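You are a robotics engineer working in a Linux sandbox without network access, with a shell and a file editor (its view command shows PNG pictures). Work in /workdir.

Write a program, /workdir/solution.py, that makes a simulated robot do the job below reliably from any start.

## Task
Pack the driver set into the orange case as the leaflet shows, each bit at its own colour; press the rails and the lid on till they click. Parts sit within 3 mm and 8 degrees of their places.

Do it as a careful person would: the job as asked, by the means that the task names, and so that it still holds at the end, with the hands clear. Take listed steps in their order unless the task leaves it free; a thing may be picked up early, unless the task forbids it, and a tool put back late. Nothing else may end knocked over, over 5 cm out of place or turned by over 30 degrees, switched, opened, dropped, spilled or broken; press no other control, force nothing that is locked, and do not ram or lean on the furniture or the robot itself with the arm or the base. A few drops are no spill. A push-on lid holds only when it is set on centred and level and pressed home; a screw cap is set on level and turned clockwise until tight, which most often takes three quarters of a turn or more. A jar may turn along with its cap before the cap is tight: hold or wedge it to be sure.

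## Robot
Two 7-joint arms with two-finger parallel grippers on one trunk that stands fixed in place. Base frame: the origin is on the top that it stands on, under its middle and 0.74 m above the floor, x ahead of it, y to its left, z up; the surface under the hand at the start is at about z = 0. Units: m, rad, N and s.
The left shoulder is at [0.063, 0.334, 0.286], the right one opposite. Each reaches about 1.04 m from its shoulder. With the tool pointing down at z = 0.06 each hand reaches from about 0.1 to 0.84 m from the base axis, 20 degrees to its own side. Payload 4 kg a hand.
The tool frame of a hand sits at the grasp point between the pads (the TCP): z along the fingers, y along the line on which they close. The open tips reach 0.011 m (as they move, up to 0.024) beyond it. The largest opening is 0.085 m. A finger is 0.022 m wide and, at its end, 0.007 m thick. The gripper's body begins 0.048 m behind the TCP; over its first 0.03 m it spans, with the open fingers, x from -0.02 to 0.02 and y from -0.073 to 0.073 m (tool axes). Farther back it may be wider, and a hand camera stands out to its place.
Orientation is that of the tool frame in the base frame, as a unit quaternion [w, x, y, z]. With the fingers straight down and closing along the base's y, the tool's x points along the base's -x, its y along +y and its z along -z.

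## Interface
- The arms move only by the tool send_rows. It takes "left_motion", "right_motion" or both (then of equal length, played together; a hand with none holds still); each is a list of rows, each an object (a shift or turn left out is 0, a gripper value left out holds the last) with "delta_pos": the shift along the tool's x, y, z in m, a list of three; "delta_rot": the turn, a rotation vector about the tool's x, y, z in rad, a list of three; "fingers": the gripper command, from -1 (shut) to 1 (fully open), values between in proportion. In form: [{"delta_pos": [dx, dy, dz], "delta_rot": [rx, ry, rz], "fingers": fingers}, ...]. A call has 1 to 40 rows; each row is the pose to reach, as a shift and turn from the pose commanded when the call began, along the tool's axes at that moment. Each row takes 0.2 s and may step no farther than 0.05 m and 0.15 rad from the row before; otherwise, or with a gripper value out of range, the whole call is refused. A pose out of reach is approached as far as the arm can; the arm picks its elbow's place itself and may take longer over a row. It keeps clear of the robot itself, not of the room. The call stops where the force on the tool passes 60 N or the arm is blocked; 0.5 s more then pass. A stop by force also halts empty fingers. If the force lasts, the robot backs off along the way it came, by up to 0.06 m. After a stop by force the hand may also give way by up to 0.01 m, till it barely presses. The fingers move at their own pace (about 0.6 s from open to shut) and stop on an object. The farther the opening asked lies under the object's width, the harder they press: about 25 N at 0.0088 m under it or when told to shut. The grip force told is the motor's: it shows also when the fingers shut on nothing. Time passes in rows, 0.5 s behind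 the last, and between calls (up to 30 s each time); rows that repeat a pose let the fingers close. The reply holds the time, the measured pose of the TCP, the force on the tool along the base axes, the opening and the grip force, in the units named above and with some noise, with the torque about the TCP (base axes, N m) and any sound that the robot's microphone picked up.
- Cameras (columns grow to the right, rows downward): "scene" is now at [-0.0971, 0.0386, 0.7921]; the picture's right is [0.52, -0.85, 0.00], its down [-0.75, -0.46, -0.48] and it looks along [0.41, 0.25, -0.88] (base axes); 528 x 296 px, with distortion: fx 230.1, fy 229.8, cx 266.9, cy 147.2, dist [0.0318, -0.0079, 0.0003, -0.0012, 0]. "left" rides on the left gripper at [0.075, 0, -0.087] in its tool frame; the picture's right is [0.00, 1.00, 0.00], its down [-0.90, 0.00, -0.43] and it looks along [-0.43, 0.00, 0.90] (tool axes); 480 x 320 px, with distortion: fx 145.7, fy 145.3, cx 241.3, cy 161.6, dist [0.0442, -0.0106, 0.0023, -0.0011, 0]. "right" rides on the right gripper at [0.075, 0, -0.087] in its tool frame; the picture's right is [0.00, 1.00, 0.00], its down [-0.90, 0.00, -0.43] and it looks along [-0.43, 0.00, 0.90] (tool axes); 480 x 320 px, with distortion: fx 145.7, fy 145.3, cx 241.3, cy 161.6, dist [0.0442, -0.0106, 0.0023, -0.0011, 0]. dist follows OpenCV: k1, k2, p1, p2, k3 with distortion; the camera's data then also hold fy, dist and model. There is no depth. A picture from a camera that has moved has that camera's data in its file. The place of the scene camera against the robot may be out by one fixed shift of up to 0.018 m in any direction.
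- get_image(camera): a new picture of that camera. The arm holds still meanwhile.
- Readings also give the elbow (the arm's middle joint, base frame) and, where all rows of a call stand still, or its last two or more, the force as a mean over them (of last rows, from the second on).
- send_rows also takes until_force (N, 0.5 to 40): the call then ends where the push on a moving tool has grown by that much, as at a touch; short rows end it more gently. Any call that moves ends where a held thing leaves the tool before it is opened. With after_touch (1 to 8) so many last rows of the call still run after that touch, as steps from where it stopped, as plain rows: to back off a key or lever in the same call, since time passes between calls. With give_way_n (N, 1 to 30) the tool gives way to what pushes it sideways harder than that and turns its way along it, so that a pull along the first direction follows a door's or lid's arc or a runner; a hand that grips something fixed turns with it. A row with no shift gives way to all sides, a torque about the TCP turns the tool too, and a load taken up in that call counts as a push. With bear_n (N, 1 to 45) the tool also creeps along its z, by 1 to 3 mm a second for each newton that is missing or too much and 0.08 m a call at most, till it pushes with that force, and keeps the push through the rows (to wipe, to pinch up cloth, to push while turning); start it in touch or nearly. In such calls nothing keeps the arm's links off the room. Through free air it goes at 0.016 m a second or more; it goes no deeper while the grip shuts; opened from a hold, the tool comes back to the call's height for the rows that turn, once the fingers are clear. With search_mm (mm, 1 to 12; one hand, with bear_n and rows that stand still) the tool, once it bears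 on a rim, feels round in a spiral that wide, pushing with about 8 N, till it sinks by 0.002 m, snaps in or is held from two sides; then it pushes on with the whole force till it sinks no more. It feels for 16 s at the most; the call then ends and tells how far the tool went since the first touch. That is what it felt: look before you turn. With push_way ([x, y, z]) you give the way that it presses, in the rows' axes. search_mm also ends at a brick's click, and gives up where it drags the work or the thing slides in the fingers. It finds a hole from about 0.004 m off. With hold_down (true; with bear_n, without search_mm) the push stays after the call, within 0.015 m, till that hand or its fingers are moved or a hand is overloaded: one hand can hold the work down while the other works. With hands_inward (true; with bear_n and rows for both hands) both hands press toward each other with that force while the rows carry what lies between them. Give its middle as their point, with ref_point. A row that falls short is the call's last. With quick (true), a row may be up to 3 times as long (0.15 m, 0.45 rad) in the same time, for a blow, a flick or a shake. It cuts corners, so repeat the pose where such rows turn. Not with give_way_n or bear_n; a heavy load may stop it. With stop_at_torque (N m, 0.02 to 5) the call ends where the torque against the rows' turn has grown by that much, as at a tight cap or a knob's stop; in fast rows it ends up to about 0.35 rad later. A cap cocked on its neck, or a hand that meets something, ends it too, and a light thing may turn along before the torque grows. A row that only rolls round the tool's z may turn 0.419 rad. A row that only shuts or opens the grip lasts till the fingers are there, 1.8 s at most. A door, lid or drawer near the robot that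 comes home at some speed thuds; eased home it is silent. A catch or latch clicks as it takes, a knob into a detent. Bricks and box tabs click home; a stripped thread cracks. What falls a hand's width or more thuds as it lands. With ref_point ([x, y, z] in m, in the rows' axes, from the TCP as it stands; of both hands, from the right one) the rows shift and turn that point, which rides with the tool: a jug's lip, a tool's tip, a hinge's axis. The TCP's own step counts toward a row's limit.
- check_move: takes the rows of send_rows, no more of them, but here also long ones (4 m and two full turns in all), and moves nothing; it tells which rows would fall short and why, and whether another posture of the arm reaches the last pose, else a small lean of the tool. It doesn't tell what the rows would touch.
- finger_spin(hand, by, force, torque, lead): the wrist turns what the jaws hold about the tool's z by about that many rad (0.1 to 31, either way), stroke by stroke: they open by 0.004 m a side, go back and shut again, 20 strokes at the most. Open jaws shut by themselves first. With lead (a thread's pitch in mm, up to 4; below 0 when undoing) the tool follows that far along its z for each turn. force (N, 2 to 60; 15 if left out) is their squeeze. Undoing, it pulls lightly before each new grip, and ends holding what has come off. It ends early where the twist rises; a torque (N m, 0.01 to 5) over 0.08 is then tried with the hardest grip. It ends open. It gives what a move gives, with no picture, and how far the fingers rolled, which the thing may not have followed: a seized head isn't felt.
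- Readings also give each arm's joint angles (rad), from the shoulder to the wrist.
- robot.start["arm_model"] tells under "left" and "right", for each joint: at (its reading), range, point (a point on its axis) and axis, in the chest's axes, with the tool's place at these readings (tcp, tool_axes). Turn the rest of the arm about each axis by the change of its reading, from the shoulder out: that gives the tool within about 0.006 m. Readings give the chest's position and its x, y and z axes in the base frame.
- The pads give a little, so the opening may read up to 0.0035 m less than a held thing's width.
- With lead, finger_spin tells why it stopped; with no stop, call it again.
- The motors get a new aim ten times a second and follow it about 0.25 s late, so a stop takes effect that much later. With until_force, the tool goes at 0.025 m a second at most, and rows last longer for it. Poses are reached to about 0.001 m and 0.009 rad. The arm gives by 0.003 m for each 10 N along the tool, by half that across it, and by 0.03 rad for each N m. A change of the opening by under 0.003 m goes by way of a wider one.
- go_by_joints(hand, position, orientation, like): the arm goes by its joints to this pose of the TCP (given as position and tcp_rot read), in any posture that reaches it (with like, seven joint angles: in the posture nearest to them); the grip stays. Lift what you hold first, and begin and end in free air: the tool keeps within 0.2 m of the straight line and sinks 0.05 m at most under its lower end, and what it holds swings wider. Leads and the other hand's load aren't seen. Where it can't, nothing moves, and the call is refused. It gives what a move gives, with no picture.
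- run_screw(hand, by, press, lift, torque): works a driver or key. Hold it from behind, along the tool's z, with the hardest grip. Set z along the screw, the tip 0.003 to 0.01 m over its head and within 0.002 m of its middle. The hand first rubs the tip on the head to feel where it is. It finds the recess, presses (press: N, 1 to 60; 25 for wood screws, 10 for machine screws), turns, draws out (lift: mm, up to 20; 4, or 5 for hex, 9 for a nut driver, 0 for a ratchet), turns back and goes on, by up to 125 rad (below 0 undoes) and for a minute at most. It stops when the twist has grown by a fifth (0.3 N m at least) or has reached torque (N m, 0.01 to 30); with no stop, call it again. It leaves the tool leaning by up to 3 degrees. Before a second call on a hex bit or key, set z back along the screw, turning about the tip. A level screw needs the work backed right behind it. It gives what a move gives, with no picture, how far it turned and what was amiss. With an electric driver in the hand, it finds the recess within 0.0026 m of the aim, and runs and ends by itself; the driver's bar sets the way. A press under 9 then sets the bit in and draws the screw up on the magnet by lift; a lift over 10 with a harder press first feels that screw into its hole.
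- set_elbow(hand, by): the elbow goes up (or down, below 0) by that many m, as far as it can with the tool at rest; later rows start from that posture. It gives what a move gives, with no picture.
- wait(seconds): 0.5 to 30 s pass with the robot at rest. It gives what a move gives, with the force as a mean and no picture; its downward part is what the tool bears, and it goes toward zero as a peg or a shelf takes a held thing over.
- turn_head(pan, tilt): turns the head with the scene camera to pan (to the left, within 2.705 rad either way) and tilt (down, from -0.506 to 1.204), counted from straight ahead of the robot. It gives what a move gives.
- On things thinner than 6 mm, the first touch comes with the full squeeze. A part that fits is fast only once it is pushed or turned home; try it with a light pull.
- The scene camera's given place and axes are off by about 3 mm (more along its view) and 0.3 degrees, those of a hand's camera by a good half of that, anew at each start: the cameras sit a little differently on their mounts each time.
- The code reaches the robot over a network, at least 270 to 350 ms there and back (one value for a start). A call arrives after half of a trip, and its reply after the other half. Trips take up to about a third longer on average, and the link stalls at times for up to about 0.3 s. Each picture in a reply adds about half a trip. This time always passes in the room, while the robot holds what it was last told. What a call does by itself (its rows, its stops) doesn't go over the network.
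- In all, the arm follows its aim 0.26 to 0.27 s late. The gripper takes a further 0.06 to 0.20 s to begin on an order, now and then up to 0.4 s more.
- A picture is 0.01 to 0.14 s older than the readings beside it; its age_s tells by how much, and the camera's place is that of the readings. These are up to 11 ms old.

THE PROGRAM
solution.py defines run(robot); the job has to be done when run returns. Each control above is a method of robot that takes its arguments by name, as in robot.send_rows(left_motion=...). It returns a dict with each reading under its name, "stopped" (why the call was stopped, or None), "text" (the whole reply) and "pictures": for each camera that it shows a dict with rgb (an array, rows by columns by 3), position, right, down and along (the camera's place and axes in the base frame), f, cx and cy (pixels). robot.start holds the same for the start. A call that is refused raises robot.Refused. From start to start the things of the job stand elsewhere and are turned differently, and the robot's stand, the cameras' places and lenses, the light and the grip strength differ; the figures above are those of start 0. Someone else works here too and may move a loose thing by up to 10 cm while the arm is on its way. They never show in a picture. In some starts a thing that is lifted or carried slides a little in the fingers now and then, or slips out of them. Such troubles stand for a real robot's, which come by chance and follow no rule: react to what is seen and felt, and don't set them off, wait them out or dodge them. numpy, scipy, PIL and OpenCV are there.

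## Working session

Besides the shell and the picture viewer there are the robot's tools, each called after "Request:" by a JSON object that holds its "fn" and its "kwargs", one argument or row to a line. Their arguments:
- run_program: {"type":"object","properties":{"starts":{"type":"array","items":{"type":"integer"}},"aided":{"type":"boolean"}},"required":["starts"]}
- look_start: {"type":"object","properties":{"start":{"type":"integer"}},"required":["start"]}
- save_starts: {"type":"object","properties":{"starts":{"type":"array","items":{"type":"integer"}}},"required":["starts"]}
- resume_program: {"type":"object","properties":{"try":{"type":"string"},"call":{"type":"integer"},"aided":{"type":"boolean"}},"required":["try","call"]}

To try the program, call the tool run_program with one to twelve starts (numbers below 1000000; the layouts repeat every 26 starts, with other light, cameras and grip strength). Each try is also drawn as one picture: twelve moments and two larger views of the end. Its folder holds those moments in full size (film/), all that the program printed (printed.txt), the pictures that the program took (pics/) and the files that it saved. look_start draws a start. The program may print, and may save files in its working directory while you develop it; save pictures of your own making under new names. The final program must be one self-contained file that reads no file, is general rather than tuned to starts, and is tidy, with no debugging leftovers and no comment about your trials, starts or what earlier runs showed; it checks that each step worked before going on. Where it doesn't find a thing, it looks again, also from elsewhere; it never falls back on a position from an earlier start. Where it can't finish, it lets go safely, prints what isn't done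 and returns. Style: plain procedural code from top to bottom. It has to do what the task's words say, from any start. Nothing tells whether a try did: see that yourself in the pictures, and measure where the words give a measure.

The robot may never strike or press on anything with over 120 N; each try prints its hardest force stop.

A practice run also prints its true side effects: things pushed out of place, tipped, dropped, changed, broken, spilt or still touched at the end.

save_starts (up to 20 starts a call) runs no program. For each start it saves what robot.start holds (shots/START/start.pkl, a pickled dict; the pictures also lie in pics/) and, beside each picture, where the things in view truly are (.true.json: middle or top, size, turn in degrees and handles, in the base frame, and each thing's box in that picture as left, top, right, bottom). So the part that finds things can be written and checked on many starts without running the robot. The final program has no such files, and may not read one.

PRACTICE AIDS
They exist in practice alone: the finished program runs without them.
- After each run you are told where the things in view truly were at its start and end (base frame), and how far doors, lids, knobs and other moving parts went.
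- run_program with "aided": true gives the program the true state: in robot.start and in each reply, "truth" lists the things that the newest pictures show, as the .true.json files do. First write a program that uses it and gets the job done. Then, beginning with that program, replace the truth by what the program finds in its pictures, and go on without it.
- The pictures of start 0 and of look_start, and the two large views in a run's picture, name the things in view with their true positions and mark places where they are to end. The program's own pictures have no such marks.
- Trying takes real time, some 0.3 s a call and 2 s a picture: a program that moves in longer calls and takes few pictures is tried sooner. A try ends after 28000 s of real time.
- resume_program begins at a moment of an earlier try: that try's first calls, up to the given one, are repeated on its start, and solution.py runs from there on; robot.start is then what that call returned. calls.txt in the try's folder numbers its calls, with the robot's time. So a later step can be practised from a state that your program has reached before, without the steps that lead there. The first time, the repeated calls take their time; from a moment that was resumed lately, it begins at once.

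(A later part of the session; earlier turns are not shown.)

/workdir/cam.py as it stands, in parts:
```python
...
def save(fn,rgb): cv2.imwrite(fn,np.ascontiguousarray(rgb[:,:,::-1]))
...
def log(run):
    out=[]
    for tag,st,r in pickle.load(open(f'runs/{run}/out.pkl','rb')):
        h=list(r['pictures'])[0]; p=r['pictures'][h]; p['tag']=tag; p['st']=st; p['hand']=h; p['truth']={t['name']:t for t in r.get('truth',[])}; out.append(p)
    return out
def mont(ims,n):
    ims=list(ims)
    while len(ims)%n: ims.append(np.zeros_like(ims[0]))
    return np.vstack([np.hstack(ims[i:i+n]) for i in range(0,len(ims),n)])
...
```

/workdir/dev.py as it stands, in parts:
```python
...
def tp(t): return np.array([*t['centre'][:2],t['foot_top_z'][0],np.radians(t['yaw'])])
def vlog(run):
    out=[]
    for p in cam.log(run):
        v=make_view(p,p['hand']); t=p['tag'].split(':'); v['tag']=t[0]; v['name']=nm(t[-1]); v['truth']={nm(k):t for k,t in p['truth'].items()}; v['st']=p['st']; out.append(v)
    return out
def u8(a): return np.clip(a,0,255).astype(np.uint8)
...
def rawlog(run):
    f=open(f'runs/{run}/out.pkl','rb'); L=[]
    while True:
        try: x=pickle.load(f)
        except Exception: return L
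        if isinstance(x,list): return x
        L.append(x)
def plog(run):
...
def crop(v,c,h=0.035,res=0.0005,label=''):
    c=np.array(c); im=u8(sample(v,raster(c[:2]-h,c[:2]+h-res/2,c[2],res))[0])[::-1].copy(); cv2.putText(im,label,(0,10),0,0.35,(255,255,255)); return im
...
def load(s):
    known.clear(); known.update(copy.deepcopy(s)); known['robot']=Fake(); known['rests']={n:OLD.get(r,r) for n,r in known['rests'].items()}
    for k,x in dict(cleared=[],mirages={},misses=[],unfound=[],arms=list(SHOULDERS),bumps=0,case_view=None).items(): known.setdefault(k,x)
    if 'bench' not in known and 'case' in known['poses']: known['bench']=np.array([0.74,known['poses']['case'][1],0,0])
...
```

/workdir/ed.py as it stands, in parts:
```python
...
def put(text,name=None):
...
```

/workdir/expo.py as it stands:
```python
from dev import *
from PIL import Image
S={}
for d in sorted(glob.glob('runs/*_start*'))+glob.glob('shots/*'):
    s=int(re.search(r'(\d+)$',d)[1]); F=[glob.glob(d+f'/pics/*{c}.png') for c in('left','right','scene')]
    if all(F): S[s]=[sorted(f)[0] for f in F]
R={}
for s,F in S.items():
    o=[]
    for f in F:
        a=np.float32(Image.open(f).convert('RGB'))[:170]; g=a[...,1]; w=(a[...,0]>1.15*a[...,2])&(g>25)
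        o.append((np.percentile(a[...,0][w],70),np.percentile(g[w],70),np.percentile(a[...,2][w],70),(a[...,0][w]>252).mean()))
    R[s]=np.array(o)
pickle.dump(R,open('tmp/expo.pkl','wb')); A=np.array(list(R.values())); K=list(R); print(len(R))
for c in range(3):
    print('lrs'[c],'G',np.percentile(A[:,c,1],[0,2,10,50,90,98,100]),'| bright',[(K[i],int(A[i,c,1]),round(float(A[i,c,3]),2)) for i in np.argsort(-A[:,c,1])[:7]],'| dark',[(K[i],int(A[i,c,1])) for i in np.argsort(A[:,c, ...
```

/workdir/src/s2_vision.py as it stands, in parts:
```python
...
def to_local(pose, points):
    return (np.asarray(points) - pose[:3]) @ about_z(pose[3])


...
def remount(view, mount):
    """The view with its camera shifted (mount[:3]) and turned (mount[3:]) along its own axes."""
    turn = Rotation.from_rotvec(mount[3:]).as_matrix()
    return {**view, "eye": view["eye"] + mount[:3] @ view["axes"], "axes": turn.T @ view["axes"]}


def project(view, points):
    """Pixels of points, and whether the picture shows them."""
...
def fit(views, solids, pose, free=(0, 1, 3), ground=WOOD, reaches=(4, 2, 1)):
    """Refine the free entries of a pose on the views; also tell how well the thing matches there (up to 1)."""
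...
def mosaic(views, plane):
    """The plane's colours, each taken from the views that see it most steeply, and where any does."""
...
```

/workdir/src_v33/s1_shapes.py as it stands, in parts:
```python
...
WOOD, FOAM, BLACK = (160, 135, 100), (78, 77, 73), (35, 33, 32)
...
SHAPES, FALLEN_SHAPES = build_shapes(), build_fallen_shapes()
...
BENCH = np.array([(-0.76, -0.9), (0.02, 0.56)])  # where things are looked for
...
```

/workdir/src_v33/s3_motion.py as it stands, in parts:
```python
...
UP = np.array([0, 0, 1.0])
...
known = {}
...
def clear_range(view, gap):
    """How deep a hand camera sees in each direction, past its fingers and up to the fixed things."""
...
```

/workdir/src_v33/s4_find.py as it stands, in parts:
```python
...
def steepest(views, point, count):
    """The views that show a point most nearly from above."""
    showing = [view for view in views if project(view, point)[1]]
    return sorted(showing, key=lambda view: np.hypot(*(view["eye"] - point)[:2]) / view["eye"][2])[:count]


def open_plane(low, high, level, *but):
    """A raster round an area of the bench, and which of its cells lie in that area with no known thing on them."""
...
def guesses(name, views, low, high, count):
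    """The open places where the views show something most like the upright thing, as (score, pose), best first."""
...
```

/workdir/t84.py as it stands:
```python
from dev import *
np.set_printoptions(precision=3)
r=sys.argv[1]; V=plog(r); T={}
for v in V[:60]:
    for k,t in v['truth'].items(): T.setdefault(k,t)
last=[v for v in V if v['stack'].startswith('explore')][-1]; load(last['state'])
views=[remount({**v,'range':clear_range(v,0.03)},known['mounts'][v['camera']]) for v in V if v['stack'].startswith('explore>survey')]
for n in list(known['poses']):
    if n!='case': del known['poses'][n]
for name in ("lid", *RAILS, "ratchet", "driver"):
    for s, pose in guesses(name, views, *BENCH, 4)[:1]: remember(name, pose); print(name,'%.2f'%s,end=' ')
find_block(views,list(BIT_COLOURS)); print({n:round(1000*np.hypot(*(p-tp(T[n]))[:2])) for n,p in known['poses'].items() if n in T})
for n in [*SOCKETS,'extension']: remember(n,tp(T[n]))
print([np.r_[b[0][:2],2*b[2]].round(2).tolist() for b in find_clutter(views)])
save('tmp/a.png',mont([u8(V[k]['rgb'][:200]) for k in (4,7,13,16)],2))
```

```bash
cd /workdir && cat src/s5_plan.py; cat inject2.py; cat sm.sh; cat ed.py
```

```text
# ---------------------------------------------------------------- planning a grip

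# part: (its width in the fingers, height of the fingertips over its foot, places along it to hold it, best first)
GRIPS = {"long rail": (0.02, 0.0115, (0, -0.02, 0.02, -0.036, 0.036, -0.046)),
         "short rail": (0.02, 0.0115, (0, -0.016, 0.016, -0.026, 0.024)),
         "ratchet": (0.0135, 0.006, (0, 0.02, -0.02, 0.04, 0.054, -0.05)),
         "driver": (0.025, 0.0045, (-0.012, -0.03, 0.005, -0.045)),
         "extension": (0.013, 0.013, (0, -0.006, 0.006)), "lid": (0.016, 0.074, (0,)),
         **{name: (outer / 1000, 0.012 if outer < 22 else 0.015, (0, -0.006, 0.006))
            for name, (_, outer) in SOCKETS.items()},
         **dict.fromkeys(BIT_COLOURS, (0.012, 0.014, (0, -0.006, 0.006)))}
RATCHET_HEAD = 0.0245  # its width
PITCHES = (0, 0.15, -0.15, 0.3, -0.3, 0.45, -0.45, 0.6, -0.6, 0.78, -0.78, 0.96, -0.96)
WIDE, NARROW = 0.012, 0.0045  # how much wider than a part the fingers open
HANDOVER_GAP = 0.034  # their opening where the two hands meet


def compose(outer, inner):
    """Frames are (position, axes)."""
    return outer[0] + outer[1] @ inner[0], outer[1] @ inner[1]


def invert(frame):
    return -frame[0] @ frame[1], frame[1].T


def part_frame(name, pose, rest):
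    return compose((pose[:3], about_z(pose[3])), rest_frame(name, rest))


def height_of(name):
    return corners_of(SHAPES[name][:4])[:, 2].max()


def grip_frame(name, rest, sink, rise, aside, yaw, pitch, floor=0.0):
    """The tool in the part's own frame, with the fingertips' lowest corner up to `sink` under the spot they hold.

    They keep above `floor`, the height over the part's foot of the rim of a hole that it sits in.
    """
    resting, axes = rest_frame(name, rest), tool_axes(yaw, pitch)
    spot = (resting[0] + resting[1] @ (0, 0, GRIPS[name][1] + 0.008)) * (np.cos(yaw) ** 2, 0, 1)
    corner, middle = np.array([0.011 * np.sign(pitch), 0, TCP_TO_TIP]), np.array([0, 0, TCP_TO_TIP - 0.008])
    share = min(1, min(sink, spot[2] - 0.0015) / (axes[2] @ (middle - corner)))
    position = spot + about_z(yaw % np.pi) @ (aside, 0, rise) - axes @ (corner + share * (middle - corner))
    position[2] = max(position[2], floor + 0.0015 - axes[2] @ corner)
    position, axes = compose(invert(resting), (position, axes))
    shortfall = 0.013 * (height_of(name) / 0.085) ** 2.5 * (abs(axes[2, 1]) > 0.5)  # of fingers that are wide apart
    return position + shortfall * axes[:, 2], axes


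def grips_for(name, purpose):
    """The ways to hold a part as it rests, for packing, turning or moving it, as (awkwardness, pitch, grip)."""
    pose, rest = known["poses"][name], known["rests"][name]
    sink = 0.016 if purpose != "packing" and pose[2] == 0 else 0.008
    rises, asides, quarters, floor = (0,), GRIPS[name][2][:1], (0, 2), 0
    if purpose == "moving":
        rises, asides, quarters = (0, 0.003, 0.008), GRIPS[name][2], range(0, 4, 1 if rest == TIPPED else 2)
        floor = supports(name, pose, 0)[-1][0] - pose[2]
    return [(400 * rise + 25 * abs(aside - asides[0]) + quarter % 2, pitch,
             grip_frame(name, rest, sink, rise, aside, quarter * np.pi / 2, pitch, floor))
            for rise, pitch, aside, quarter in itertools.product(rises, PITCHES, asides, quarters)
            if rise < 0.005 or quarter % 2 and name in SOCKETS]


def width_in(name, grip):
    """A part's width between the fingers: its length if they hold it by its ends."""
    if name == "ratchet" and (grip[0] + TCP_TO_TIP * grip[1][:, 2])[0] < -0.038:
        return RATCHET_HEAD
    may_lie_on_edge = is_overturned_ratchet(name, known["rests"][name])
    return height_of(name) if abs(grip[1][2, 1]) > 0.5 or may_lie_on_edge else GRIPS[name][0]


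def filling(name):
    """Points that fill the box round a part."""
    corners = corners_of(SHAPES[name])
    lines = [np.linspace(low, high, 2 + int((high - low) / 0.03)) for low, high in zip(corners.min(0), corners.max(0))]
    return np.array(list(itertools.product(*lines)))


def load_balls(name, grip):
    """A held part as balls in the tool frame."""
    points = (filling(name) - grip[0]) @ grip[1]
    return np.c_[points, np.zeros(len(points))]


def turns_of(pose, count):
    return [pose + (0, 0, 0, 2 * np.pi * step / count) for step in range(count)]


def station(name, hand, grip, pose, rest, spare, beside, boxes):
    """How the hand holds a part at that pose, clear of what is beside it, and hovers above it; None if it cannot."""
    position, axes = compose(part_frame(name, pose, rest), grip)
    joints = joints_for(hand, position, axes) if axes[2, 2] < -0.5 else None
    if joints is None:
        return None
    opening = width_in(name, grip) + spare
    balls, load = hand_balls(opening), load_balls(name, grip)
    points = position + load[:, :3] @ axes.T
    loaded = np.vstack([balls, load[distances(beside, points) > 0.002]])
    embraced = points[:, 2].max() - position[2] - TCP_TO_TIP * axes[2, 2]
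    room, hovers = clearance(beside, position, axes, balls), []
    for lift in (0.04, 0.06, 0.08, 0.1):
        hover = position + lift * UP
        if room < 0 or joints_for(hand, hover, axes) is None or clearance(beside, hover, axes, balls) < 0:
            break
        hovers.append((min(clearance(boxes, hover, axes, loaded), lift - embraced + 0.01, 0.024) - 0.05 * lift, lift))
    if not hovers:
        return None
    room = min(room, max(hovers)[0], forearm_room(hand, joints, boxes) - 0.005)
    if room < 0:
        return None
    failures = sum(hand == arm and np.linalg.norm(position - point) < 0.03 and np.trace(axes.T @ frame) > 2.8
                   for arm, point, frame in known["failures"])
    cost = 2 * np.arccos(min(-axes[2, 2], 1)) + 60 * max(0.015 - room, 0) + 150 * max(spare - WIDE, 0) + failures
    return {"pose": pose, "rest": rest, "position": position, "axes": axes, "joints": joints, "opening": opening,
            "hover": position + max(hovers)[1] * UP, "cost": cost}


def neighbours(name, pose):
    """The obstacles beside a part at that pose, without what it rests on."""
    return obstacles(name, "block", "case") if pose[2] > 0.005 else obstacles(name)


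def approaches(name, pose, purpose, beside):
    """The poses and rests by which the fingers may close on a part, each with how much wider they have to open.

    A long part that they cannot reach squarely is taken leaning, or askew so that they turn it as they close.
    """
    rest = known["rests"][name]
    if stands_on_end(name, rest):
        return [(at, rest, 0) for at in turns_of(pose, 24)]
    ways = [(pose, rest, 0)]
    if purpose == "moving":
        ways += [(pose, (lean, 0), 0.008) for lean in (-23, 23) if rest == UPRIGHT and name != "lid"]
        ways += [(pose + (0, 0, 0, turn), rest, 0.05 * abs(turn)) for turn in (-0.35, 0.35, -0.7, 0.7)
                 if distances(beside, to_world(pose + (0, 0, 0, turn), corners_of(shape_of(name)))).min() > 0.002]
    return ways


def plan_move(name, pose, purpose, goals, goal_rest, beside_goal):
    """The cheapest hand and grip that take a part to one of the goals, as (hand, grip, source, target), or None."""
    boxes, grips = obstacles(name), grips_for(name, purpose)
    beside = neighbours(name, pose)
    ways = approaches(name, pose, purpose, beside)
    best, least = None, np.inf
    for spare, (awkward, pitch, grip), hand in itertools.product((WIDE, NARROW), grips, known["arms"]):
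        awkward += 2 * (spare == NARROW)
        if awkward + 2 * abs(pitch) >= least:
            continue
        sources = [station(name, hand, grip, at, rest, spare + wider, beside, boxes) for at, rest, wider in ways]
        targets = [station(name, hand, grip, at, goal_rest, NARROW, beside_goal, boxes) for at in goals if any(sources)]
        for source, target in itertools.product(filter(None, sources), filter(None, targets)):
            cost = awkward + source["cost"] + target["cost"] + effort(hand, source["joints"])
            cost += 0.05 * abs(source["joints"] - target["joints"]).max()
            if cost < least:
                best, least = (hand, grip, source, target), cost
    return best


def plan_packing(name):
    """A plan that takes a part straight to its place, or None.

    A long part that is off the bench may lie askew, and a slanted grip will do only where the place asks for it.
    """
    pose, beside, boxes = known["poses"][name], obstacles(name, "case", *known["packed"]), obstacles(name)
    if known["rests"][name] != UPRIGHT or pose[2] > 0 and not is_round(name):
        return None
    goals = turns_of(place_of(name, known["poses"]["case"]), 2 if is_round(name) or name == "lid" else 1)
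    plan = plan_move(name, pose, "packing", goals, UPRIGHT, beside)
    slant = plan and np.arccos(min(-plan[3]["axes"][2, 2], 1))
    steeper = (station(name, hand, grip, goal, UPRIGHT, NARROW, beside, boxes) for goal in goals
               for hand in known["arms"] for _, pitch, grip in grips_for(name, "packing") if abs(pitch) < slant - 0.1)
    return None if plan and slant > 0.35 and any(steeper) else plan


def free_places(name, hands):
    """Poses at which the bench has most room for a part, well within reach of one of these hands."""
    spots = to_world(known["bench"], raster(*SPARE, 0.01, 0.02).reshape(-1, 3))
    reach = np.min([np.linalg.norm((spots - SHOULDERS[hand])[:, :2], axis=1) for hand in hands], 0)
    spots = spots[(reach < 0.62) & (spots[:, 0] > 0.24)]
    boxes, points = obstacles(name), filling(name)
    room = np.minimum(distances(boxes, spots), np.linalg.norm(points[:, :2], axis=1).max() + 0.06)
    merit = room - 0.03 * np.linalg.norm(spots - (0.35, 0, 0), axis=1)
    places = []
    while len(places) < 48 and merit.max() > 0:
        spot = spots[merit.argmax()]
        places += [pose for pose in turns_of(np.r_[spot[:2], 0, 0], 12)
                   if distances(boxes, to_world(pose, points)).min() > 0.015]
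        merit[np.linalg.norm(spots - spot, axis=1) < 0.1] = 0
    return places


def plan_staging(name):
    """A plan that sets a part down in a free place: a quarter turn nearer to upright, or where it can be turned."""
    pose, rest = known["poses"][name], known["rests"][name]
    boxes, goals = obstacles(name), free_places(name, known["arms"])
    steady = rest[0], min([UPRIGHT] + FALLEN_RESTS[name], key=lambda other: abs(np.subtract(other, rest)).sum())[1]
    if rest not in FALLEN_RESTS[name] or pose[2] > 0 or name == "ratchet":
        return plan_move(name, pose, "moving", goals, steady, boxes)
    turning = "turning", goals, UPRIGHT if rest == TIPPED else TIPPED, boxes
    return plan_move(name, pose, *turning) or plan_move(
        name, pose, "moving", [goal for goal in goals if plan_move(name, goal, *turning)], rest, boxes)


def drawn_back(position, axes):
    return position - 0.07 * axes[:, 2], axes


def plan_handover(name, giver, grip):
    """How the other hand takes a held part over in the air to lay it down upright, or None.

    Gives both tools' poses at their meeting, the new grip and its station at a free place.
    """
    taker, boxes, balls = other_hand(giver), obstacles(name), hand_balls(HANDOVER_GAP)
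    places = free_places(name, [taker])
    for ahead, aside, yaw, roll, heading in itertools.product(
            (0.36, 0.28), GRIPS[name][2][3::-1], (0, np.pi), np.arange(8) * np.pi / 4, (0, np.pi)):
        part = np.array([ahead, 0, 0.24]), Rotation.from_euler("xz", (roll, heading)).as_matrix()
        new_grip = grip_frame(name, UPRIGHT, 0.008, -0.003, aside, yaw, 0)
        meeting = {giver: compose(part, grip), taker: compose(part, new_grip)}
        if all(joints_for(hand, *pose) is not None and clearance(boxes, *pose, balls) > 0.02
               for hand in meeting for pose in (meeting[hand], drawn_back(*meeting[hand]))):
            apart = clearance(stacked(ball_boxes(*meeting[giver], balls)), *meeting[taker], balls) > 0.005
            stops = [station(name, taker, new_grip, goal, UPRIGHT, NARROW, boxes, boxes)
                     for goal in places if apart]
            if any(stops):
                return meeting, new_grip, min(filter(None, stops), key=lambda stop: stop["cost"])
    return None
# ======== drops over the case, truth-assisted recovery (dev only)
_LIMIT=3400; _ASSIST=False
_DONE=set(); _insert=insert; _RNG=[]
def _dropin(name,hand,grip,target):
    if not _RNG: _RNG.append(np.random.default_rng(int(abs(known['robot'].start['left_position'][0])*1e6+known['robot'].start['pictures']['scene']['rgb'].sum()))); _RNG.append(_RNG[0].integers(3))
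    g=_RNG[0]; group=0 if not is_round(name) else 1 if name not in BIT_COLOURS else 2
    if name not in _DONE:
        _DONE.add(name)
        if g.random()<(0.9 if name=="lid" else (0.85,0.55,0.45)[group] if group==_RNG[1] else 0.04):
            p,a=known['aims'][hand]; boxes=obstacles(name); balls=np.vstack([hand_balls(0.04),known['load']]); w=GRIPS[name][0]+0.012
            for _ in range(50):
                q=p+np.r_[g.normal(0,0.02,2),g.uniform(0,0.04)]; q[:2]+=(known['poses']['case']-p[[0,1,2,2]])[:2]*g.uniform(0,0.9)*(name in BIT_COLOURS); r=q+np.r_[g.normal(0,0.02,2),0]
                if all(joints_for(hand,x,a) is not None and clearance(boxes,x,a,balls)>0.004 and forearm_room(hand,joints_for(hand,x,a),boxes)>0.01 for x in np.r_[np.linspace(p,r,6)[1:],np.linspace(r,q,6)]): break
            else: q=r=p
            glide(hand,r); glide(hand,q,opening=w,step=0.008,hold=2); glide(hand,opening=0); glide(hand,opening=0,hold=3)
            print('DROP',name,'at',reading(hand,'position'))
            if not holds(hand): return
    return _insert(name,hand,grip,target)
insert=_dropin
def _true_rest(name,views,t):
    "pose and rest from the true centre and tilt; the way that it tilts comes from the pictures"
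    opts=[]; T=t['tilt']
    for az in np.arange(0,360,10 if 4<T<176 else 360):
        if is_round(name): yaw=np.radians(az); rest=(0,-T if min(abs(T-x) for x in(0,90,180))>8 else -90*round(T/90))
        else:
            n=np.array([np.sin(np.radians(T))*np.cos(np.radians(az)),np.sin(np.radians(T))*np.sin(np.radians(az)),np.cos(np.radians(T))]); yaw=np.radians(t['yaw'])
            rest=(int(round(np.degrees(np.arctan2(n[1],n[2])))),int(round(-np.degrees(np.arcsin(n[0])))))
            if name=='driver': rest=(0,rest[1])
            for b in [UPRIGHT]+FALLEN_RESTS[name]:
                if abs((np.subtract(b,rest)+180)%360-180).max()<5: rest=b
        c=corners_of(SHAPES[name]); f=part_frame(name,np.r_[0,0,0,yaw],rest); pose=np.r_[t['centre']-(f[0]+f[1]@((c.min(0)+c.max(0))/2)),yaw]
        if pose[2]<0.002: pose[2]=0
        opts.append((np.concatenate([match_edges(matte(v) if is_on_its_side(name,rest) else v,shape_of(name,rest),pose,1,FOAM)['alike'] for v in views]+[[0]]).mean(),pose,rest))
    return max(opts,key=lambda o:o[0])
if _ASSIST:
    _lr0=likeliest_rest; _nc0=newcomers
    def _incase(t): return t and is_near_case(np.array(t['centre']),0.004+0.06*(t['tilt']%90 not in(0,1,89) or t['foot_top_z'][0]>0.004))
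    def likeliest_rest(name,views,spot):
        t=([v['truth'][name] for v in views if name in v['truth']] or [None])[-1]
        if not _incase(t): return _lr0(name,views,spot)
        if np.hypot(*(t['centre']-spot[:3])[:2])>0.06: return -1,None,None
        r=_true_rest(name,views,t); print('TRUE',name,'|',len(views),'pic',views[0]['no'],'score %.2f'%r[0],r[2],np.round(1000*to_local(known['poses']['case'],r[1][:3])),'yaw %d'%np.degrees(wrap(r[1][3]-known['poses']['case'][3])),'tilt',t['tilt']); return 1,r[1],r[2]
    def newcomers(name,a,b):
        r=_nc0(name,a,b); t=b['truth'].get(name)
        return [np.array(t['centre'])] if _incase(t) else r
#!/bin/bash
# summary of runs: sm.sh 014
for d in /workdir/runs/$1*; do python - $d <<'P'
import sys,re
d=sys.argv[1]; L=open(d+'/printed.txt').read().split('\n'); out=[]; pecks=0; plans=0; notes=[]
for l in L:
    if l.startswith('EXPLORED'): out.append(re.sub(r' clutter.*','',l[9:]).replace('True missing set() ',''))
    elif l.startswith('CAL') and 'False' in l: out.append(l)
    elif l.startswith('PLAN') and 'None' not in l: plans+=1
    elif l.startswith('#'):
        if 'feel_into_pocket>lower' in l: pecks+=1
        if 'REFUSED' in l: notes.append('refused')
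        for m in re.findall(r'heard: ([^|]*)',l):
            if m.strip()!='snap': notes.append(m.strip())
        if 'stopped' in l and 'touch' not in l and 'left the tool' not in l: notes.append('STOP@'+l.split()[1])
    elif l.startswith('PACK'):
        n,r=l[5:].split(' | '); f=r.split(); bad=f[0]!='True'
        if f[0]=='skipped': bad=False
        if f[1]!='clicks' and not(n=='lid' and f[3]=='-10.0'): bad|=max(abs(float(x)) for x in f[1:4])>2.2 or int(f[7])>4 or min(abs(int(f[5])),abs(int(f[5])-180) if n=='lid' else 99)>3
        if bad or pecks>1 or plans>1 or notes: out.append('%s%s%s%s%s'%(n,' !!'+r if bad else '',' pecks%d'%pecks if pecks>1 else '',' plans%d'%plans if plans>1 else '',' '+','.join(notes) if notes else ''))
        pecks=plans=0; notes=[]
    elif l.startswith(('M ','CAL','PLAN','FINAL','D ','DROP','FELL')) or not l.strip(): pass
    elif 'slipped' in l: notes.append('SLIP')
    elif l.startswith('  '): pass
    else: out.append(l[:200])
print(d.split('_')[-1],' | '.join(out))
P
done
import glob
def sub(a,b,f=None):
    fs=[f] if f else [f for f in sorted(glob.glob('/workdir/src/s*.py')) if a in open(f).read()]
    assert len(fs)==1,(a,fs); s=open(fs[0]).read(); assert s.count(a)==1,(a,s.count(a)); open(fs[0],'w').write(s.replace(a,b))
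def put(text,name=None):
    "replace the function (named, or first defined in text) by text"
    import re
    name=name or re.search(r'def (\w+)\(',text)[1]
    for f in sorted(glob.glob('/workdir/src/s*.py')):
        s=open(f).read(); m=re.search(r'^def %s\(.*\n(?:(?:[ \t].*)?\n)*'%name,s,re.M)
        if m:
            tail=s[m.end():]; t=text.strip('\n')
            open(f,'w').write((s[:m.start()]+(t+'\n\n\n' if t else '')+tail).rstrip('\n')+'\n'); return
    raise KeyError(name)
```

```bash
cd /workdir && export OMP_NUM_THREADS=1 && cat > t85.py <<'E'
from dev import *
L=rawlog('035_start15604'); V=plog('035_start15604')
for k,(p,v) in enumerate(zip(L,V)):
    a=np.float32(p['rgb'][:170]); print(k,p['hand'],p['stack'],np.round(p['position'],2),np.median(a.reshape(-1,3),0),(a>252).reshape(-1,3).mean(0).round(2),np.median(v['rgb'][:170].reshape(-1,3),0).round())
save('tmp/a.png',mont([u8(L[k]['rgb'][:200]) for k in (4,7,13,16)]+[u8(V[k]['rgb'][:200]) for k in (4,7,13,16)],2))
E
python t85.py; python expo.py
```

```text
0 scene explore [-0.09  0.01  0.79] [155. 136. 110.] [0.08 0.04 0.01] [124. 109.  85.]
1 scene explore>look_round [-0.08 -0.02  0.8 ] [152. 138. 117.] [0.08 0.02 0.01] [162. 137. 100.]
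2 scene explore>look_round [-0.08  0.02  0.8 ] [154. 138. 117.] [0.09 0.02 0.01] [157. 131.  96.]
3 right explore>survey>look_at [ 0.35 -0.64  0.28] [254. 231. 167.] [0.65 0.17 0.02] [205. 191. 143.]
4 right explore>survey>look_at [ 0.13 -0.65  0.28] [254. 251. 184.] [0.7  0.47 0.  ] [203. 203. 150.]
5 right explore>survey>look_at [ 0.12 -0.43  0.28] [253. 227. 168.] [0.55 0.21 0.  ] [198. 180. 132.]
6 right explore>survey>look_at [ 0.32 -0.43  0.28] [254. 233. 169.] [0.58 0.28 0.  ] [182. 174. 135.]
7 right explore>survey>look_at [ 0.53 -0.43  0.28] [217. 176. 144.] [0.37 0.1  0.  ] [196. 167. 151.]
8 right explore>survey>look_at [ 0.53 -0.25  0.28] [245. 210. 165.] [0.44 0.25 0.  ] [306. 265. 217.]
9 right explore>survey>look_at [ 0.31 -0.26  0.28] [253. 221. 164.] [0.56 0.11 0.  ] [183. 165. 126.]
10 right explore>survey>look_at [ 0.08 -0.15  0.25] [250. 209. 161.] [0.46 0.23 0.  ] [210. 183. 146.]
11 right explore>survey>look_at [ 0.11 -0.07  0.28] [253. 220. 166.] [0.51 0.2  0.01] [185. 165. 127.]
12 right explore>survey>look_at [ 0.34 -0.07  0.28] [252. 211. 156.] [0.5  0.23 0.07] [182. 160. 126.]
13 right explore>survey>look_at [0.34 0.11 0.28] [253. 226. 169.] [0.53 0.27 0.06] [193. 180. 141.]
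14 right explore>survey>look_at [0.12 0.11 0.28] [253. 221. 169.] [0.52 0.23 0.01] [202. 181. 144.]
15 right explore>survey>look_at [0.25 0.25 0.25] [254. 235. 178.] [0.63 0.38 0.02] [180. 173. 140.]
16 right explore>survey>look_at [0.35 0.28 0.28] [254. 242. 180.] [0.61 0.35 0.08] [195. 194. 152.]
17 left explore>survey>look_at [0.56 0.25 0.28] [109.  98.  80.] [0. 0. 0.] [161. 135.  99.]
18 left explore>survey>look_at [0.56 0.44 0.28] [115.  98.  77.] [0. 0. 0.] [173. 139.  98.]
19 left explore>survey>look_at [0.35 0.44 0.28] [170. 144. 108.] [0. 0. 0.] [150. 129.  97.]
20 left explore>survey>look_at [0.12 0.43 0.28] [184. 154. 114.] [0. 0. 0.] [163. 139. 105.]
21 left explore>calibrate>look_at [0.3  0.05 0.19] [162. 130.  95.] [0. 0. 0.] [155. 127.  95.]
22 left explore>calibrate>look_at [ 0.27 -0.06  0.28] [189. 155. 115.] [0. 0. 0.] [161. 134. 100.]
23 left explore>calibrate>look_at [ 0.31 -0.05  0.19] [167. 136. 100.] [0. 0. 0.] [156. 129.  96.]
24 left explore>calibrate>look_at [ 0.35 -0.06  0.28] [184. 151. 111.] [0. 0. 0.] [155. 129.  96.]
25 right explore>calibrate>look_at [0.3  0.05 0.19] [251. 202. 148.] [0.46 0.13 0.  ] [182. 152. 115.]
26 right explore>calibrate>look_at [ 0.27 -0.06  0.28] [254. 231. 172.] [0.63 0.32 0.  ] [178. 169. 133.]
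27 right explore>calibrate>look_at [ 0.31 -0.05  0.19] [252. 207. 150.] [0.49 0.17 0.  ] [182. 155. 118.]
28 right explore>calibrate>look_at [ 0.35 -0.06  0.28] [253. 230. 169.] [0.54 0.18 0.  ] [192. 181. 139.]
29 right explore>find_upright>look_at [ 0.38 -0.45  0.19] [254. 234. 172.] [0.66 0.33 0.  ] [185. 177. 137.]
30 right explore>find_upright>look_at [ 0.5  -0.3   0.19] [253. 230. 170.] [0.55 0.34 0.  ] [184. 176. 142.]
31 right explore>find_upright>look_at [0.45 0.02 0.19] [236. 200. 153.] [0.37 0.25 0.13] [171. 149. 117.]
32 right explore>find_upright>look_at [ 0.4  -0.16  0.22] [254. 244. 180.] [0.61 0.43 0.  ] [180. 180. 140.]
33 right explore>find_upright>look_at [ 0.37 -0.66  0.21] [254. 230. 171.] [0.59 0.34 0.01] [180. 170. 134.]
34 right explore>find_upright>look_at [ 0.34 -0.76  0.19] [240. 189. 135.] [0.38 0.2  0.09] [178. 147. 112.]
35 right explore>find_upright>look_at [ 0.41 -0.57  0.22] [253. 219. 159.] [0.52 0.02 0.  ] [187. 170. 129.]
36 right explore>find_upright>look_at [ 0.41 -0.6   0.22] [253. 230. 168.] [0.57 0.18 0.  ] [185. 175. 135.]
37 right explore>find_upright>look_at [ 0.23 -0.25  0.19] [254. 230. 167.] [0.6  0.23 0.  ] [182. 171. 130.]
38 right explore>locate>inspect>look_at [0.38 0.21 0.28] [250. 205. 150.] [0.43 0.04 0.01] [180. 153. 118.]
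39 right locate>search_upright>survey>look_at [0.14 0.14 0.28] [254. 247. 184.] [0.67 0.45 0.  ] [207. 206. 158.]
40 left locate>search_upright>survey>look_at [0.2  0.31 0.27] [158. 135. 101.] [0. 0. 0.] [151. 130. 100.]
41 right locate>search_upright>survey>look_at [ 0.35 -0.64  0.28] [252. 209. 150.] [0.46 0.04 0.  ] [183. 157. 117.]
42 right locate>search_upright>survey>look_at [ 0.13 -0.65  0.28] [255. 253. 188.] [0.72 0.55 0.  ] [204. 206. 154.]
43 right locate>search_upright>survey>look_at [ 0.12 -0.43  0.28] [254. 244. 182.] [0.64 0.41 0.  ] [193. 190. 144.]
44 right locate>search_upright>survey>look_at [ 0.32 -0.43  0.28] [254. 231. 168.] [0.57 0.25 0.  ] [186. 178. 137.]
45 right locate>search_upright>survey>look_at [ 0.53 -0.43  0.28] [224. 183. 149.] [0.4  0.16 0.  ] [276. 227. 189.]
46 right locate>search_upright>survey>look_at [ 0.53 -0.25  0.28] [228. 194. 153.] [0.34 0.08 0.  ] [309. 265. 218.]
47 right locate>search_upright>survey>look_at [ 0.31 -0.26  0.28] [254. 236. 176.] [0.64 0.31 0.  ] [186. 181. 142.]
48 right locate>search_upright>survey>look_at [ 0.1  -0.08  0.28] [251. 209. 154.] [0.46 0.09 0.  ] [187. 161. 123.]
49 right locate>search_upright>survey>look_at [ 0.32 -0.07  0.28] [249. 209. 158.] [0.45 0.21 0.01] [174. 152. 119.]
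50 right locate>search_upright>survey>look_at [0.32 0.11 0.28] [251. 208. 157.] [0.47 0.23 0.01] [182. 157. 124.]
51 right locate>search_upright>survey>look_at [0.1  0.1  0.28] [254. 253. 192.] [0.67 0.53 0.  ] [180. 187. 149.]
52 left locate>search_upright>survey>look_at [0.2  0.33 0.26] [157. 136. 103.] [0. 0. 0.] [151. 134. 104.]
53 left locate>search_upright>survey>look_at [0.32 0.25 0.28] [174. 149. 111.] [0. 0. 0.] [156. 136. 103.]
54 left locate>search_upright>survey>look_at [0.54 0.24 0.28] [108.  97.  76.] [0. 0. 0.] [105.  95.  75.]
55 left locate>search_upright>survey>look_at [0.56 0.43 0.28] [125. 110.  90.] [0. 0. 0.] [117. 104.  87.]
56 left locate>search_upright>survey>look_at [0.35 0.43 0.28] [171. 143. 105.] [0. 0. 0.] [156. 132.  99.]
57 left locate>search_upright>survey>look_at [0.12 0.43 0.28] [181. 151. 112.] [0. 0. 0.] [163. 139. 105.]
150
l G [105.   112.98 124.   146.   171.3  192.08 199.  ] | bright [(28609, 199, 0.0), (144, 196, 0.05), (321, 196, 0.02), (5, 192, 0.01), (40, 192, 0.03), (538, 190, 0.01), (73, 190, 0.0)] | dark [(87, 105), (200, 109), (29, 112), (119, 113), (317, 113)]
r G [103.   106.98 123.9  144.   172.   191.04 247.  ] | bright [(15604, 247, 0.51), (543, 194, 0.05), (139, 193, 0.05), (23407, 191, 0.06), (28609, 190, 0.0), (19, 190, 0.03), (538, 189, 0.01)] | dark [(211, 103), (7, 106), (88, 106), (200, 107), (317, 109)]
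s G [ 92.    96.96 107.9  129.   156.   170.   192.  ] | bright [(40506, 192, 0.04), (71, 174, 0.0), (539, 170, 0.02), (40, 170, 0.04), (133, 167, 0.01), (318, 166, 0.0), (542, 166, 0.0)] | dark [(534, 92), (179, 95), (541, 95), (40607, 97), (21, 98)]
```

View /workdir/tmp/a.png

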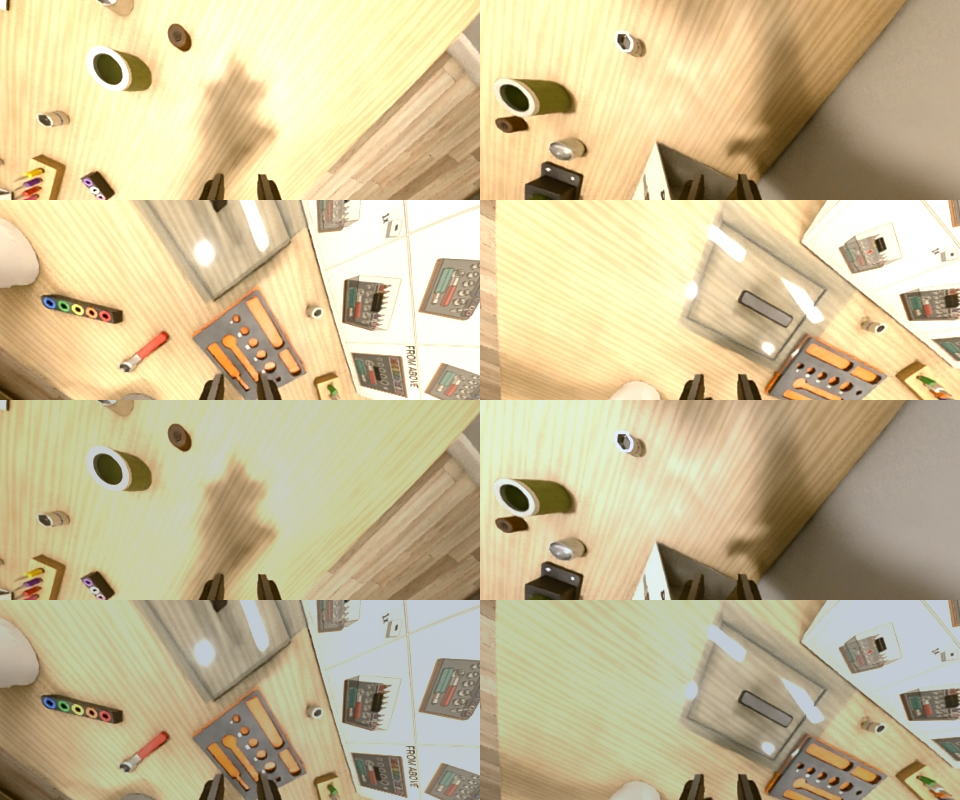

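```bash
cd /workdir && export OMP_NUM_THREADS=1 && python - <<'E'
from ed import *
put('''
def restore_glare(rgb, red, blue):
    """Where overexposed pixels pass for wood of this hue, make up their clipped values; tells which they are."""
    green = np.where(rgb[..., 1] < 250, rgb[..., 1], np.maximum(rgb[..., 1], rgb[..., 2] / np.exp(blue)))
    glaring = (rgb[..., 0] >= 250) & (rgb[..., 2] < 240) & (abs(np.log(rgb[..., 2] / green) - blue) < 0.08)
    rgb[glaring, :2] = np.maximum(rgb[glaring, :2], green[glaring, None] * (np.exp(red), 1))
    return glaring


def make_view(picture, camera, hues):
    """A picture with its camera's data, balanced on the bench's wood: the commonest hue in the camera's tally."""
    rgb = np.float32(picture["rgb"]) + 2
    red, blue = np.log(rgb[..., 0] / rgb[..., 1]), np.log(rgb[..., 2] / rgb[..., 1])
    warm = (rgb[..., 1] > 60) & (rgb[..., 0] < 250) & (red - blue > 0.15) & (red < 0.4)
    counts, reds, blues = np.histogram2d(red[warm], blue[warm], 50, [[-0.1, 0.4], [-0.6, 0]])
    hues += counts
    i, j = np.unravel_index(cv2.GaussianBlur(hues, (0, 0), 2).argmax(), hues.shape)
    wood = warm & (abs(red - reds[i] - 0.005) < 0.04) & (abs(blue - blues[j] - 0.006) < 0.08)
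    wood |= restore_glare(rgb, reds[i] + 0.005, blues[j] + 0.006)
    if wood.any():
        rgb *= np.float32(WOOD) / np.median(rgb[wood], 0)
    return {"camera": camera, "rgb": rgb, "eye": np.array(picture["position"], float),
            "axes": np.array([picture["right"], picture["down"], picture["along"]], float),
            "focal": np.array([picture["f"], picture.get("fy", picture["f"])]),
            "centre": np.array([picture["cx"], picture["cy"]]), "dist": picture.get("dist", np.zeros(5))}
''','make_view')
E
python t84.py 035_start15604; python t85.py | cut -c1-130 | sed -n '4,18p'; python - <<'E'
from dev import *
V=plog('035_start15604'); save('tmp/a.png',mont([u8(V[k]['rgb'][:200]) for k in (4,7,8,13,16,31)],2))
L=rawlog('035_start15604'); H=np.zeros((50,50))
for k,p in enumerate(L[:40]):
    if p['hand']=='right':
        make_view(p,'right',H); i,j=np.unravel_index(cv2.GaussianBlur(H,(0,0),2).argmax(),H.shape); print(k,round(-0.095+0.01*i,3),round(-0.594+0.012*j,3),end=' | ')
E
```

```text
lid 0.48 long rail 0.23 short rail 0.56 ratchet 0.56 driver 0.60 {'case': 0, 'lid': 0, 'long rail': 75, 'short rail': 1, 'ratchet': 0, 'driver': 2, 'block': 1, 'yellow': 3, 'purple': 2, 'red': 2, 'pink': 1, 'blue': 1, 'orange': 2, 'white': 2, 'green': 2}
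[[0.32, -0.8, 0.03, 0.05, 0.1], [0.31, -0.73, 0.03, 0.02, 0.03], [0.29, -0.58, 0.04, 0.05, 0.07], [0.12, 0.2, 0.03, 0.03, 0.04], [0.56, 0.37, 0.24, 0.29, 0.14]]
3 right explore>survey>look_at [ 0.35 -0.64  0.28] [254. 231. 167.] [0.65 0.17 0.02] [156. 133.  99.]
4 right explore>survey>look_at [ 0.13 -0.65  0.28] [254. 251. 184.] [0.7  0.47 0.  ] [162. 137. 101.]
5 right explore>survey>look_at [ 0.12 -0.43  0.28] [253. 227. 168.] [0.55 0.21 0.  ] [156. 133. 100.]
6 right explore>survey>look_at [ 0.32 -0.43  0.28] [254. 233. 169.] [0.58 0.28 0.  ] [162. 137. 102.]
7 right explore>survey>look_at [ 0.53 -0.43  0.28] [217. 176. 144.] [0.37 0.1  0.  ] [138. 116.  97.]
8 right explore>survey>look_at [ 0.53 -0.25  0.28] [245. 210. 165.] [0.44 0.25 0.  ] [150. 132. 106.]
9 right explore>survey>look_at [ 0.31 -0.26  0.28] [253. 221. 164.] [0.56 0.11 0.  ] [156. 134.  99.]
10 right explore>survey>look_at [ 0.08 -0.15  0.25] [250. 209. 161.] [0.46 0.23 0.  ] [142. 120.  93.]
11 right explore>survey>look_at [ 0.11 -0.07  0.28] [253. 220. 166.] [0.51 0.2  0.01] [143. 126.  97.]
12 right explore>survey>look_at [ 0.34 -0.07  0.28] [252. 211. 156.] [0.5  0.23 0.07] [148. 127.  95.]
13 right explore>survey>look_at [0.34 0.11 0.28] [253. 226. 169.] [0.53 0.27 0.06] [148. 136. 103.]
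14 right explore>survey>look_at [0.12 0.11 0.28] [253. 221. 169.] [0.52 0.23 0.01] [143. 129.  99.]
15 right explore>survey>look_at [0.25 0.25 0.25] [254. 235. 178.] [0.63 0.38 0.02] [134. 118.  93.]
16 right explore>survey>look_at [0.35 0.28 0.28] [254. 242. 180.] [0.61 0.35 0.08] [146. 134. 101.]
17 left explore>survey>look_at [0.56 0.25 0.28] [109.  98.  80.] [0. 0. 0.] [161. 135.  99.]
3 0.195 -0.33 | 4 0.195 -0.318 | 5 0.185 -0.306 | 6 0.195 -0.318 | 7 0.205 -0.342 | 8 0.195 -0.342 | 9 0.195 -0.33 | 10 0.195 -0.33 | 11 0.195 -0.33 | 12 0.205 -0.342 | 13 0.205 -0.342 | 14 0.205 -0.342 | 15 0.205 -0.342 | 16 0.205 -0.342 | 25 0.205 -0.342 | 26 0.205 -0.342 | 27 0.205 -0.342 | 28 0.205 -0.342 | 29 0.205 -0.342 | 30 0.205 -0.342 | 31 0.205 -0.342 | 32 0.205 -0.342 | 33 0.205 -0.342 | 34 0.205 -0.342 | 35 0.205 -0.342 | 36 0.205 -0.342 | 37 0.205 -0.342 | 38 0.205 -0.342 | 39 0.205 -0.342 | 
```

View /workdir/tmp/a.png

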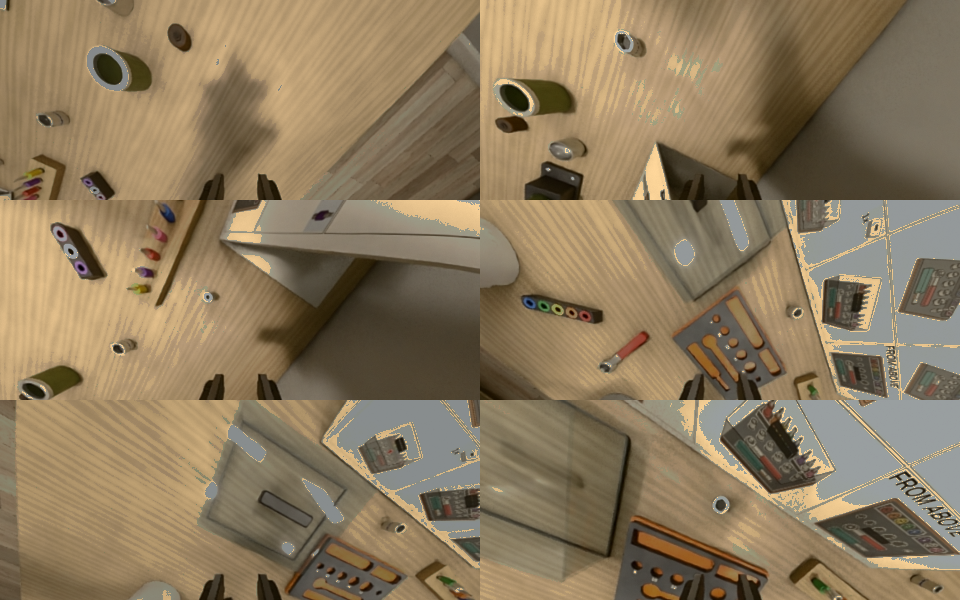

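```bash
cd /workdir && export OMP_NUM_THREADS=1 && cat > t86.py <<'E'
from dev import *
np.set_printoptions(precision=3)
r=sys.argv[1]; V=plog(r); T={}
for v in V[:60]:
    for k,t in v['truth'].items(): T.setdefault(k,t)
last=[v for v in V if v['stack'].startswith('explore')][-1]; load(last['state'])
views=[remount({**v,'range':clear_range(v,0.03)},known['mounts'][v['camera']]) for v in V if v['stack'].startswith('explore>survey')]
for n in list(known['poses']):
    if n not in('case','lid'): del known['poses'][n]
name='long rail'; t=tp(T[name]); print(t,'bench',known['bench'],to_local(known['bench'],t[:3]))
print({n:to_local(known['bench'],tp(x)[:3])[:2] for n,x in T.items()})
print(guesses(name,views,*BENCH,4))
print(fit(steepest(views,t[:3],3),SHAPES[name],t,reaches=(3,1,1)))
plane,free=open_plane(*BENCH,0.02,name); m=mosaic(views,plane)[0]; m[~free]*=0.6
save('tmp/a.png',u8(m).transpose(1,0,2)[::-1,::-1].copy())
E
python t86.py 035_start15604
```

```text
[0.1   0.213 0.    2.374] bench [ 0.712 -0.004  0.    -0.005] [-0.613  0.214  0.   ]
{'case': array([-0.406, -0.   ]), 'red': array([-0.309, -0.274]), 'orange': array([-0.301, -0.197]), 'yellow': array([-0.314, -0.326]), 'green': array([-0.297, -0.145]), 'blue': array([-0.304, -0.222]), 'purple': array([-0.312, -0.3  ]), 'white': array([-0.298, -0.171]), 'pink': array([-0.306, -0.248]), 'socket 8': array([-0.222, -0.284]), 'socket 10': array([-0.425, -0.163]), 'socket 12': array([-0.275,  0.019]), 'socket 14': array([-0.525, -0.236]), 'socket 17': array([-0.324, -0.446]), 'extension': array([-0.477, -0.238]), 'ratchet': array([-0.591,  0.108]), 'driver': array([-0.556, -0.134]), 'long rail': array([-0.613,  0.214]), 'short rail': array([-0.411, -0.329]), 'lid': array([-0.35 ,  0.222]), 'torch head': array([-0.419,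 -0.582]), 'burnt lamp module': array([-0.469, -0.663]), 'reflector': array([-0.379, -0.662]), 'block': array([-0.305, -0.235]), 'leaflet': array([-0.149, -0.781]), 'long torch body': array([-0.388, -0.782]), 'red scrap tray': array([-0.312, -0.967])}
[(np.float32(0.2283167), array([0.07 , 0.282, 0.   , 4.725])), (np.float32(0.17978409), array([0.106, 0.223, 0.   , 2.642])), (np.float32(0.14997414), array([0.095, 0.273, 0.   , 4.051])), (np.float32(0.13740726), array([0.043, 0.213, 0.   , 0.82 ]))]
(array([0.099, 0.214, 0.   , 2.365]), np.float32(0.32998258))
```

View /workdir/tmp/a.png

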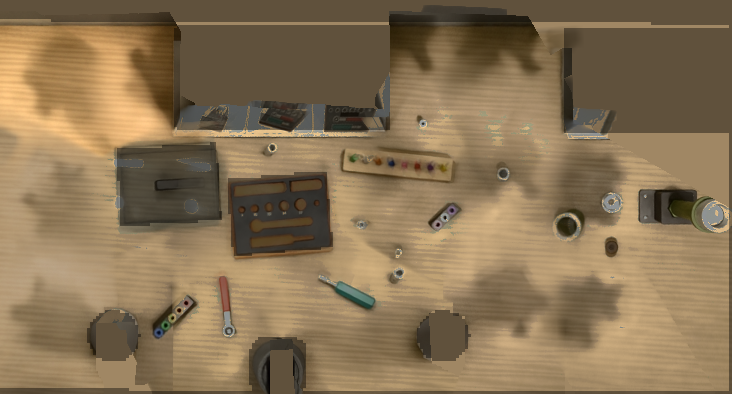

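```bash
cd /workdir && export OMP_NUM_THREADS=1 && cat >> t86.py <<'E'
ims=[]
for k,v in enumerate(V):
    if v['camera']=='scene': continue
    v=remount({**v,'range':clear_range(v,0.03)},known['mounts'][v['camera']]*(k<29))
    if project(v,t[:3])[1] and np.hypot(*(v['eye']-t[:3])[:2])<0.27:
        s=fit([v],SHAPES[name],t)[1]; ims.append(crop(v,t[:3]+0.02*UP,0.06,0.00075,'%d %s %.2f d%.2f'%(k,v['camera'][0],s,np.hypot(*(v['eye']-t[:3])[:2]))))
save('tmp/a.png',mont(ims,6))
E
python t86.py 035_start15604 >/dev/null; grep -c . runs/034_start15604/calls.txt; cat runs/034_start15604/printed.txt | head
```

```text
1682
Not done: long rail, short rail, ratchet, socket 12, red, orange, yellow, green, blue, purple, white, pink, lid.
```

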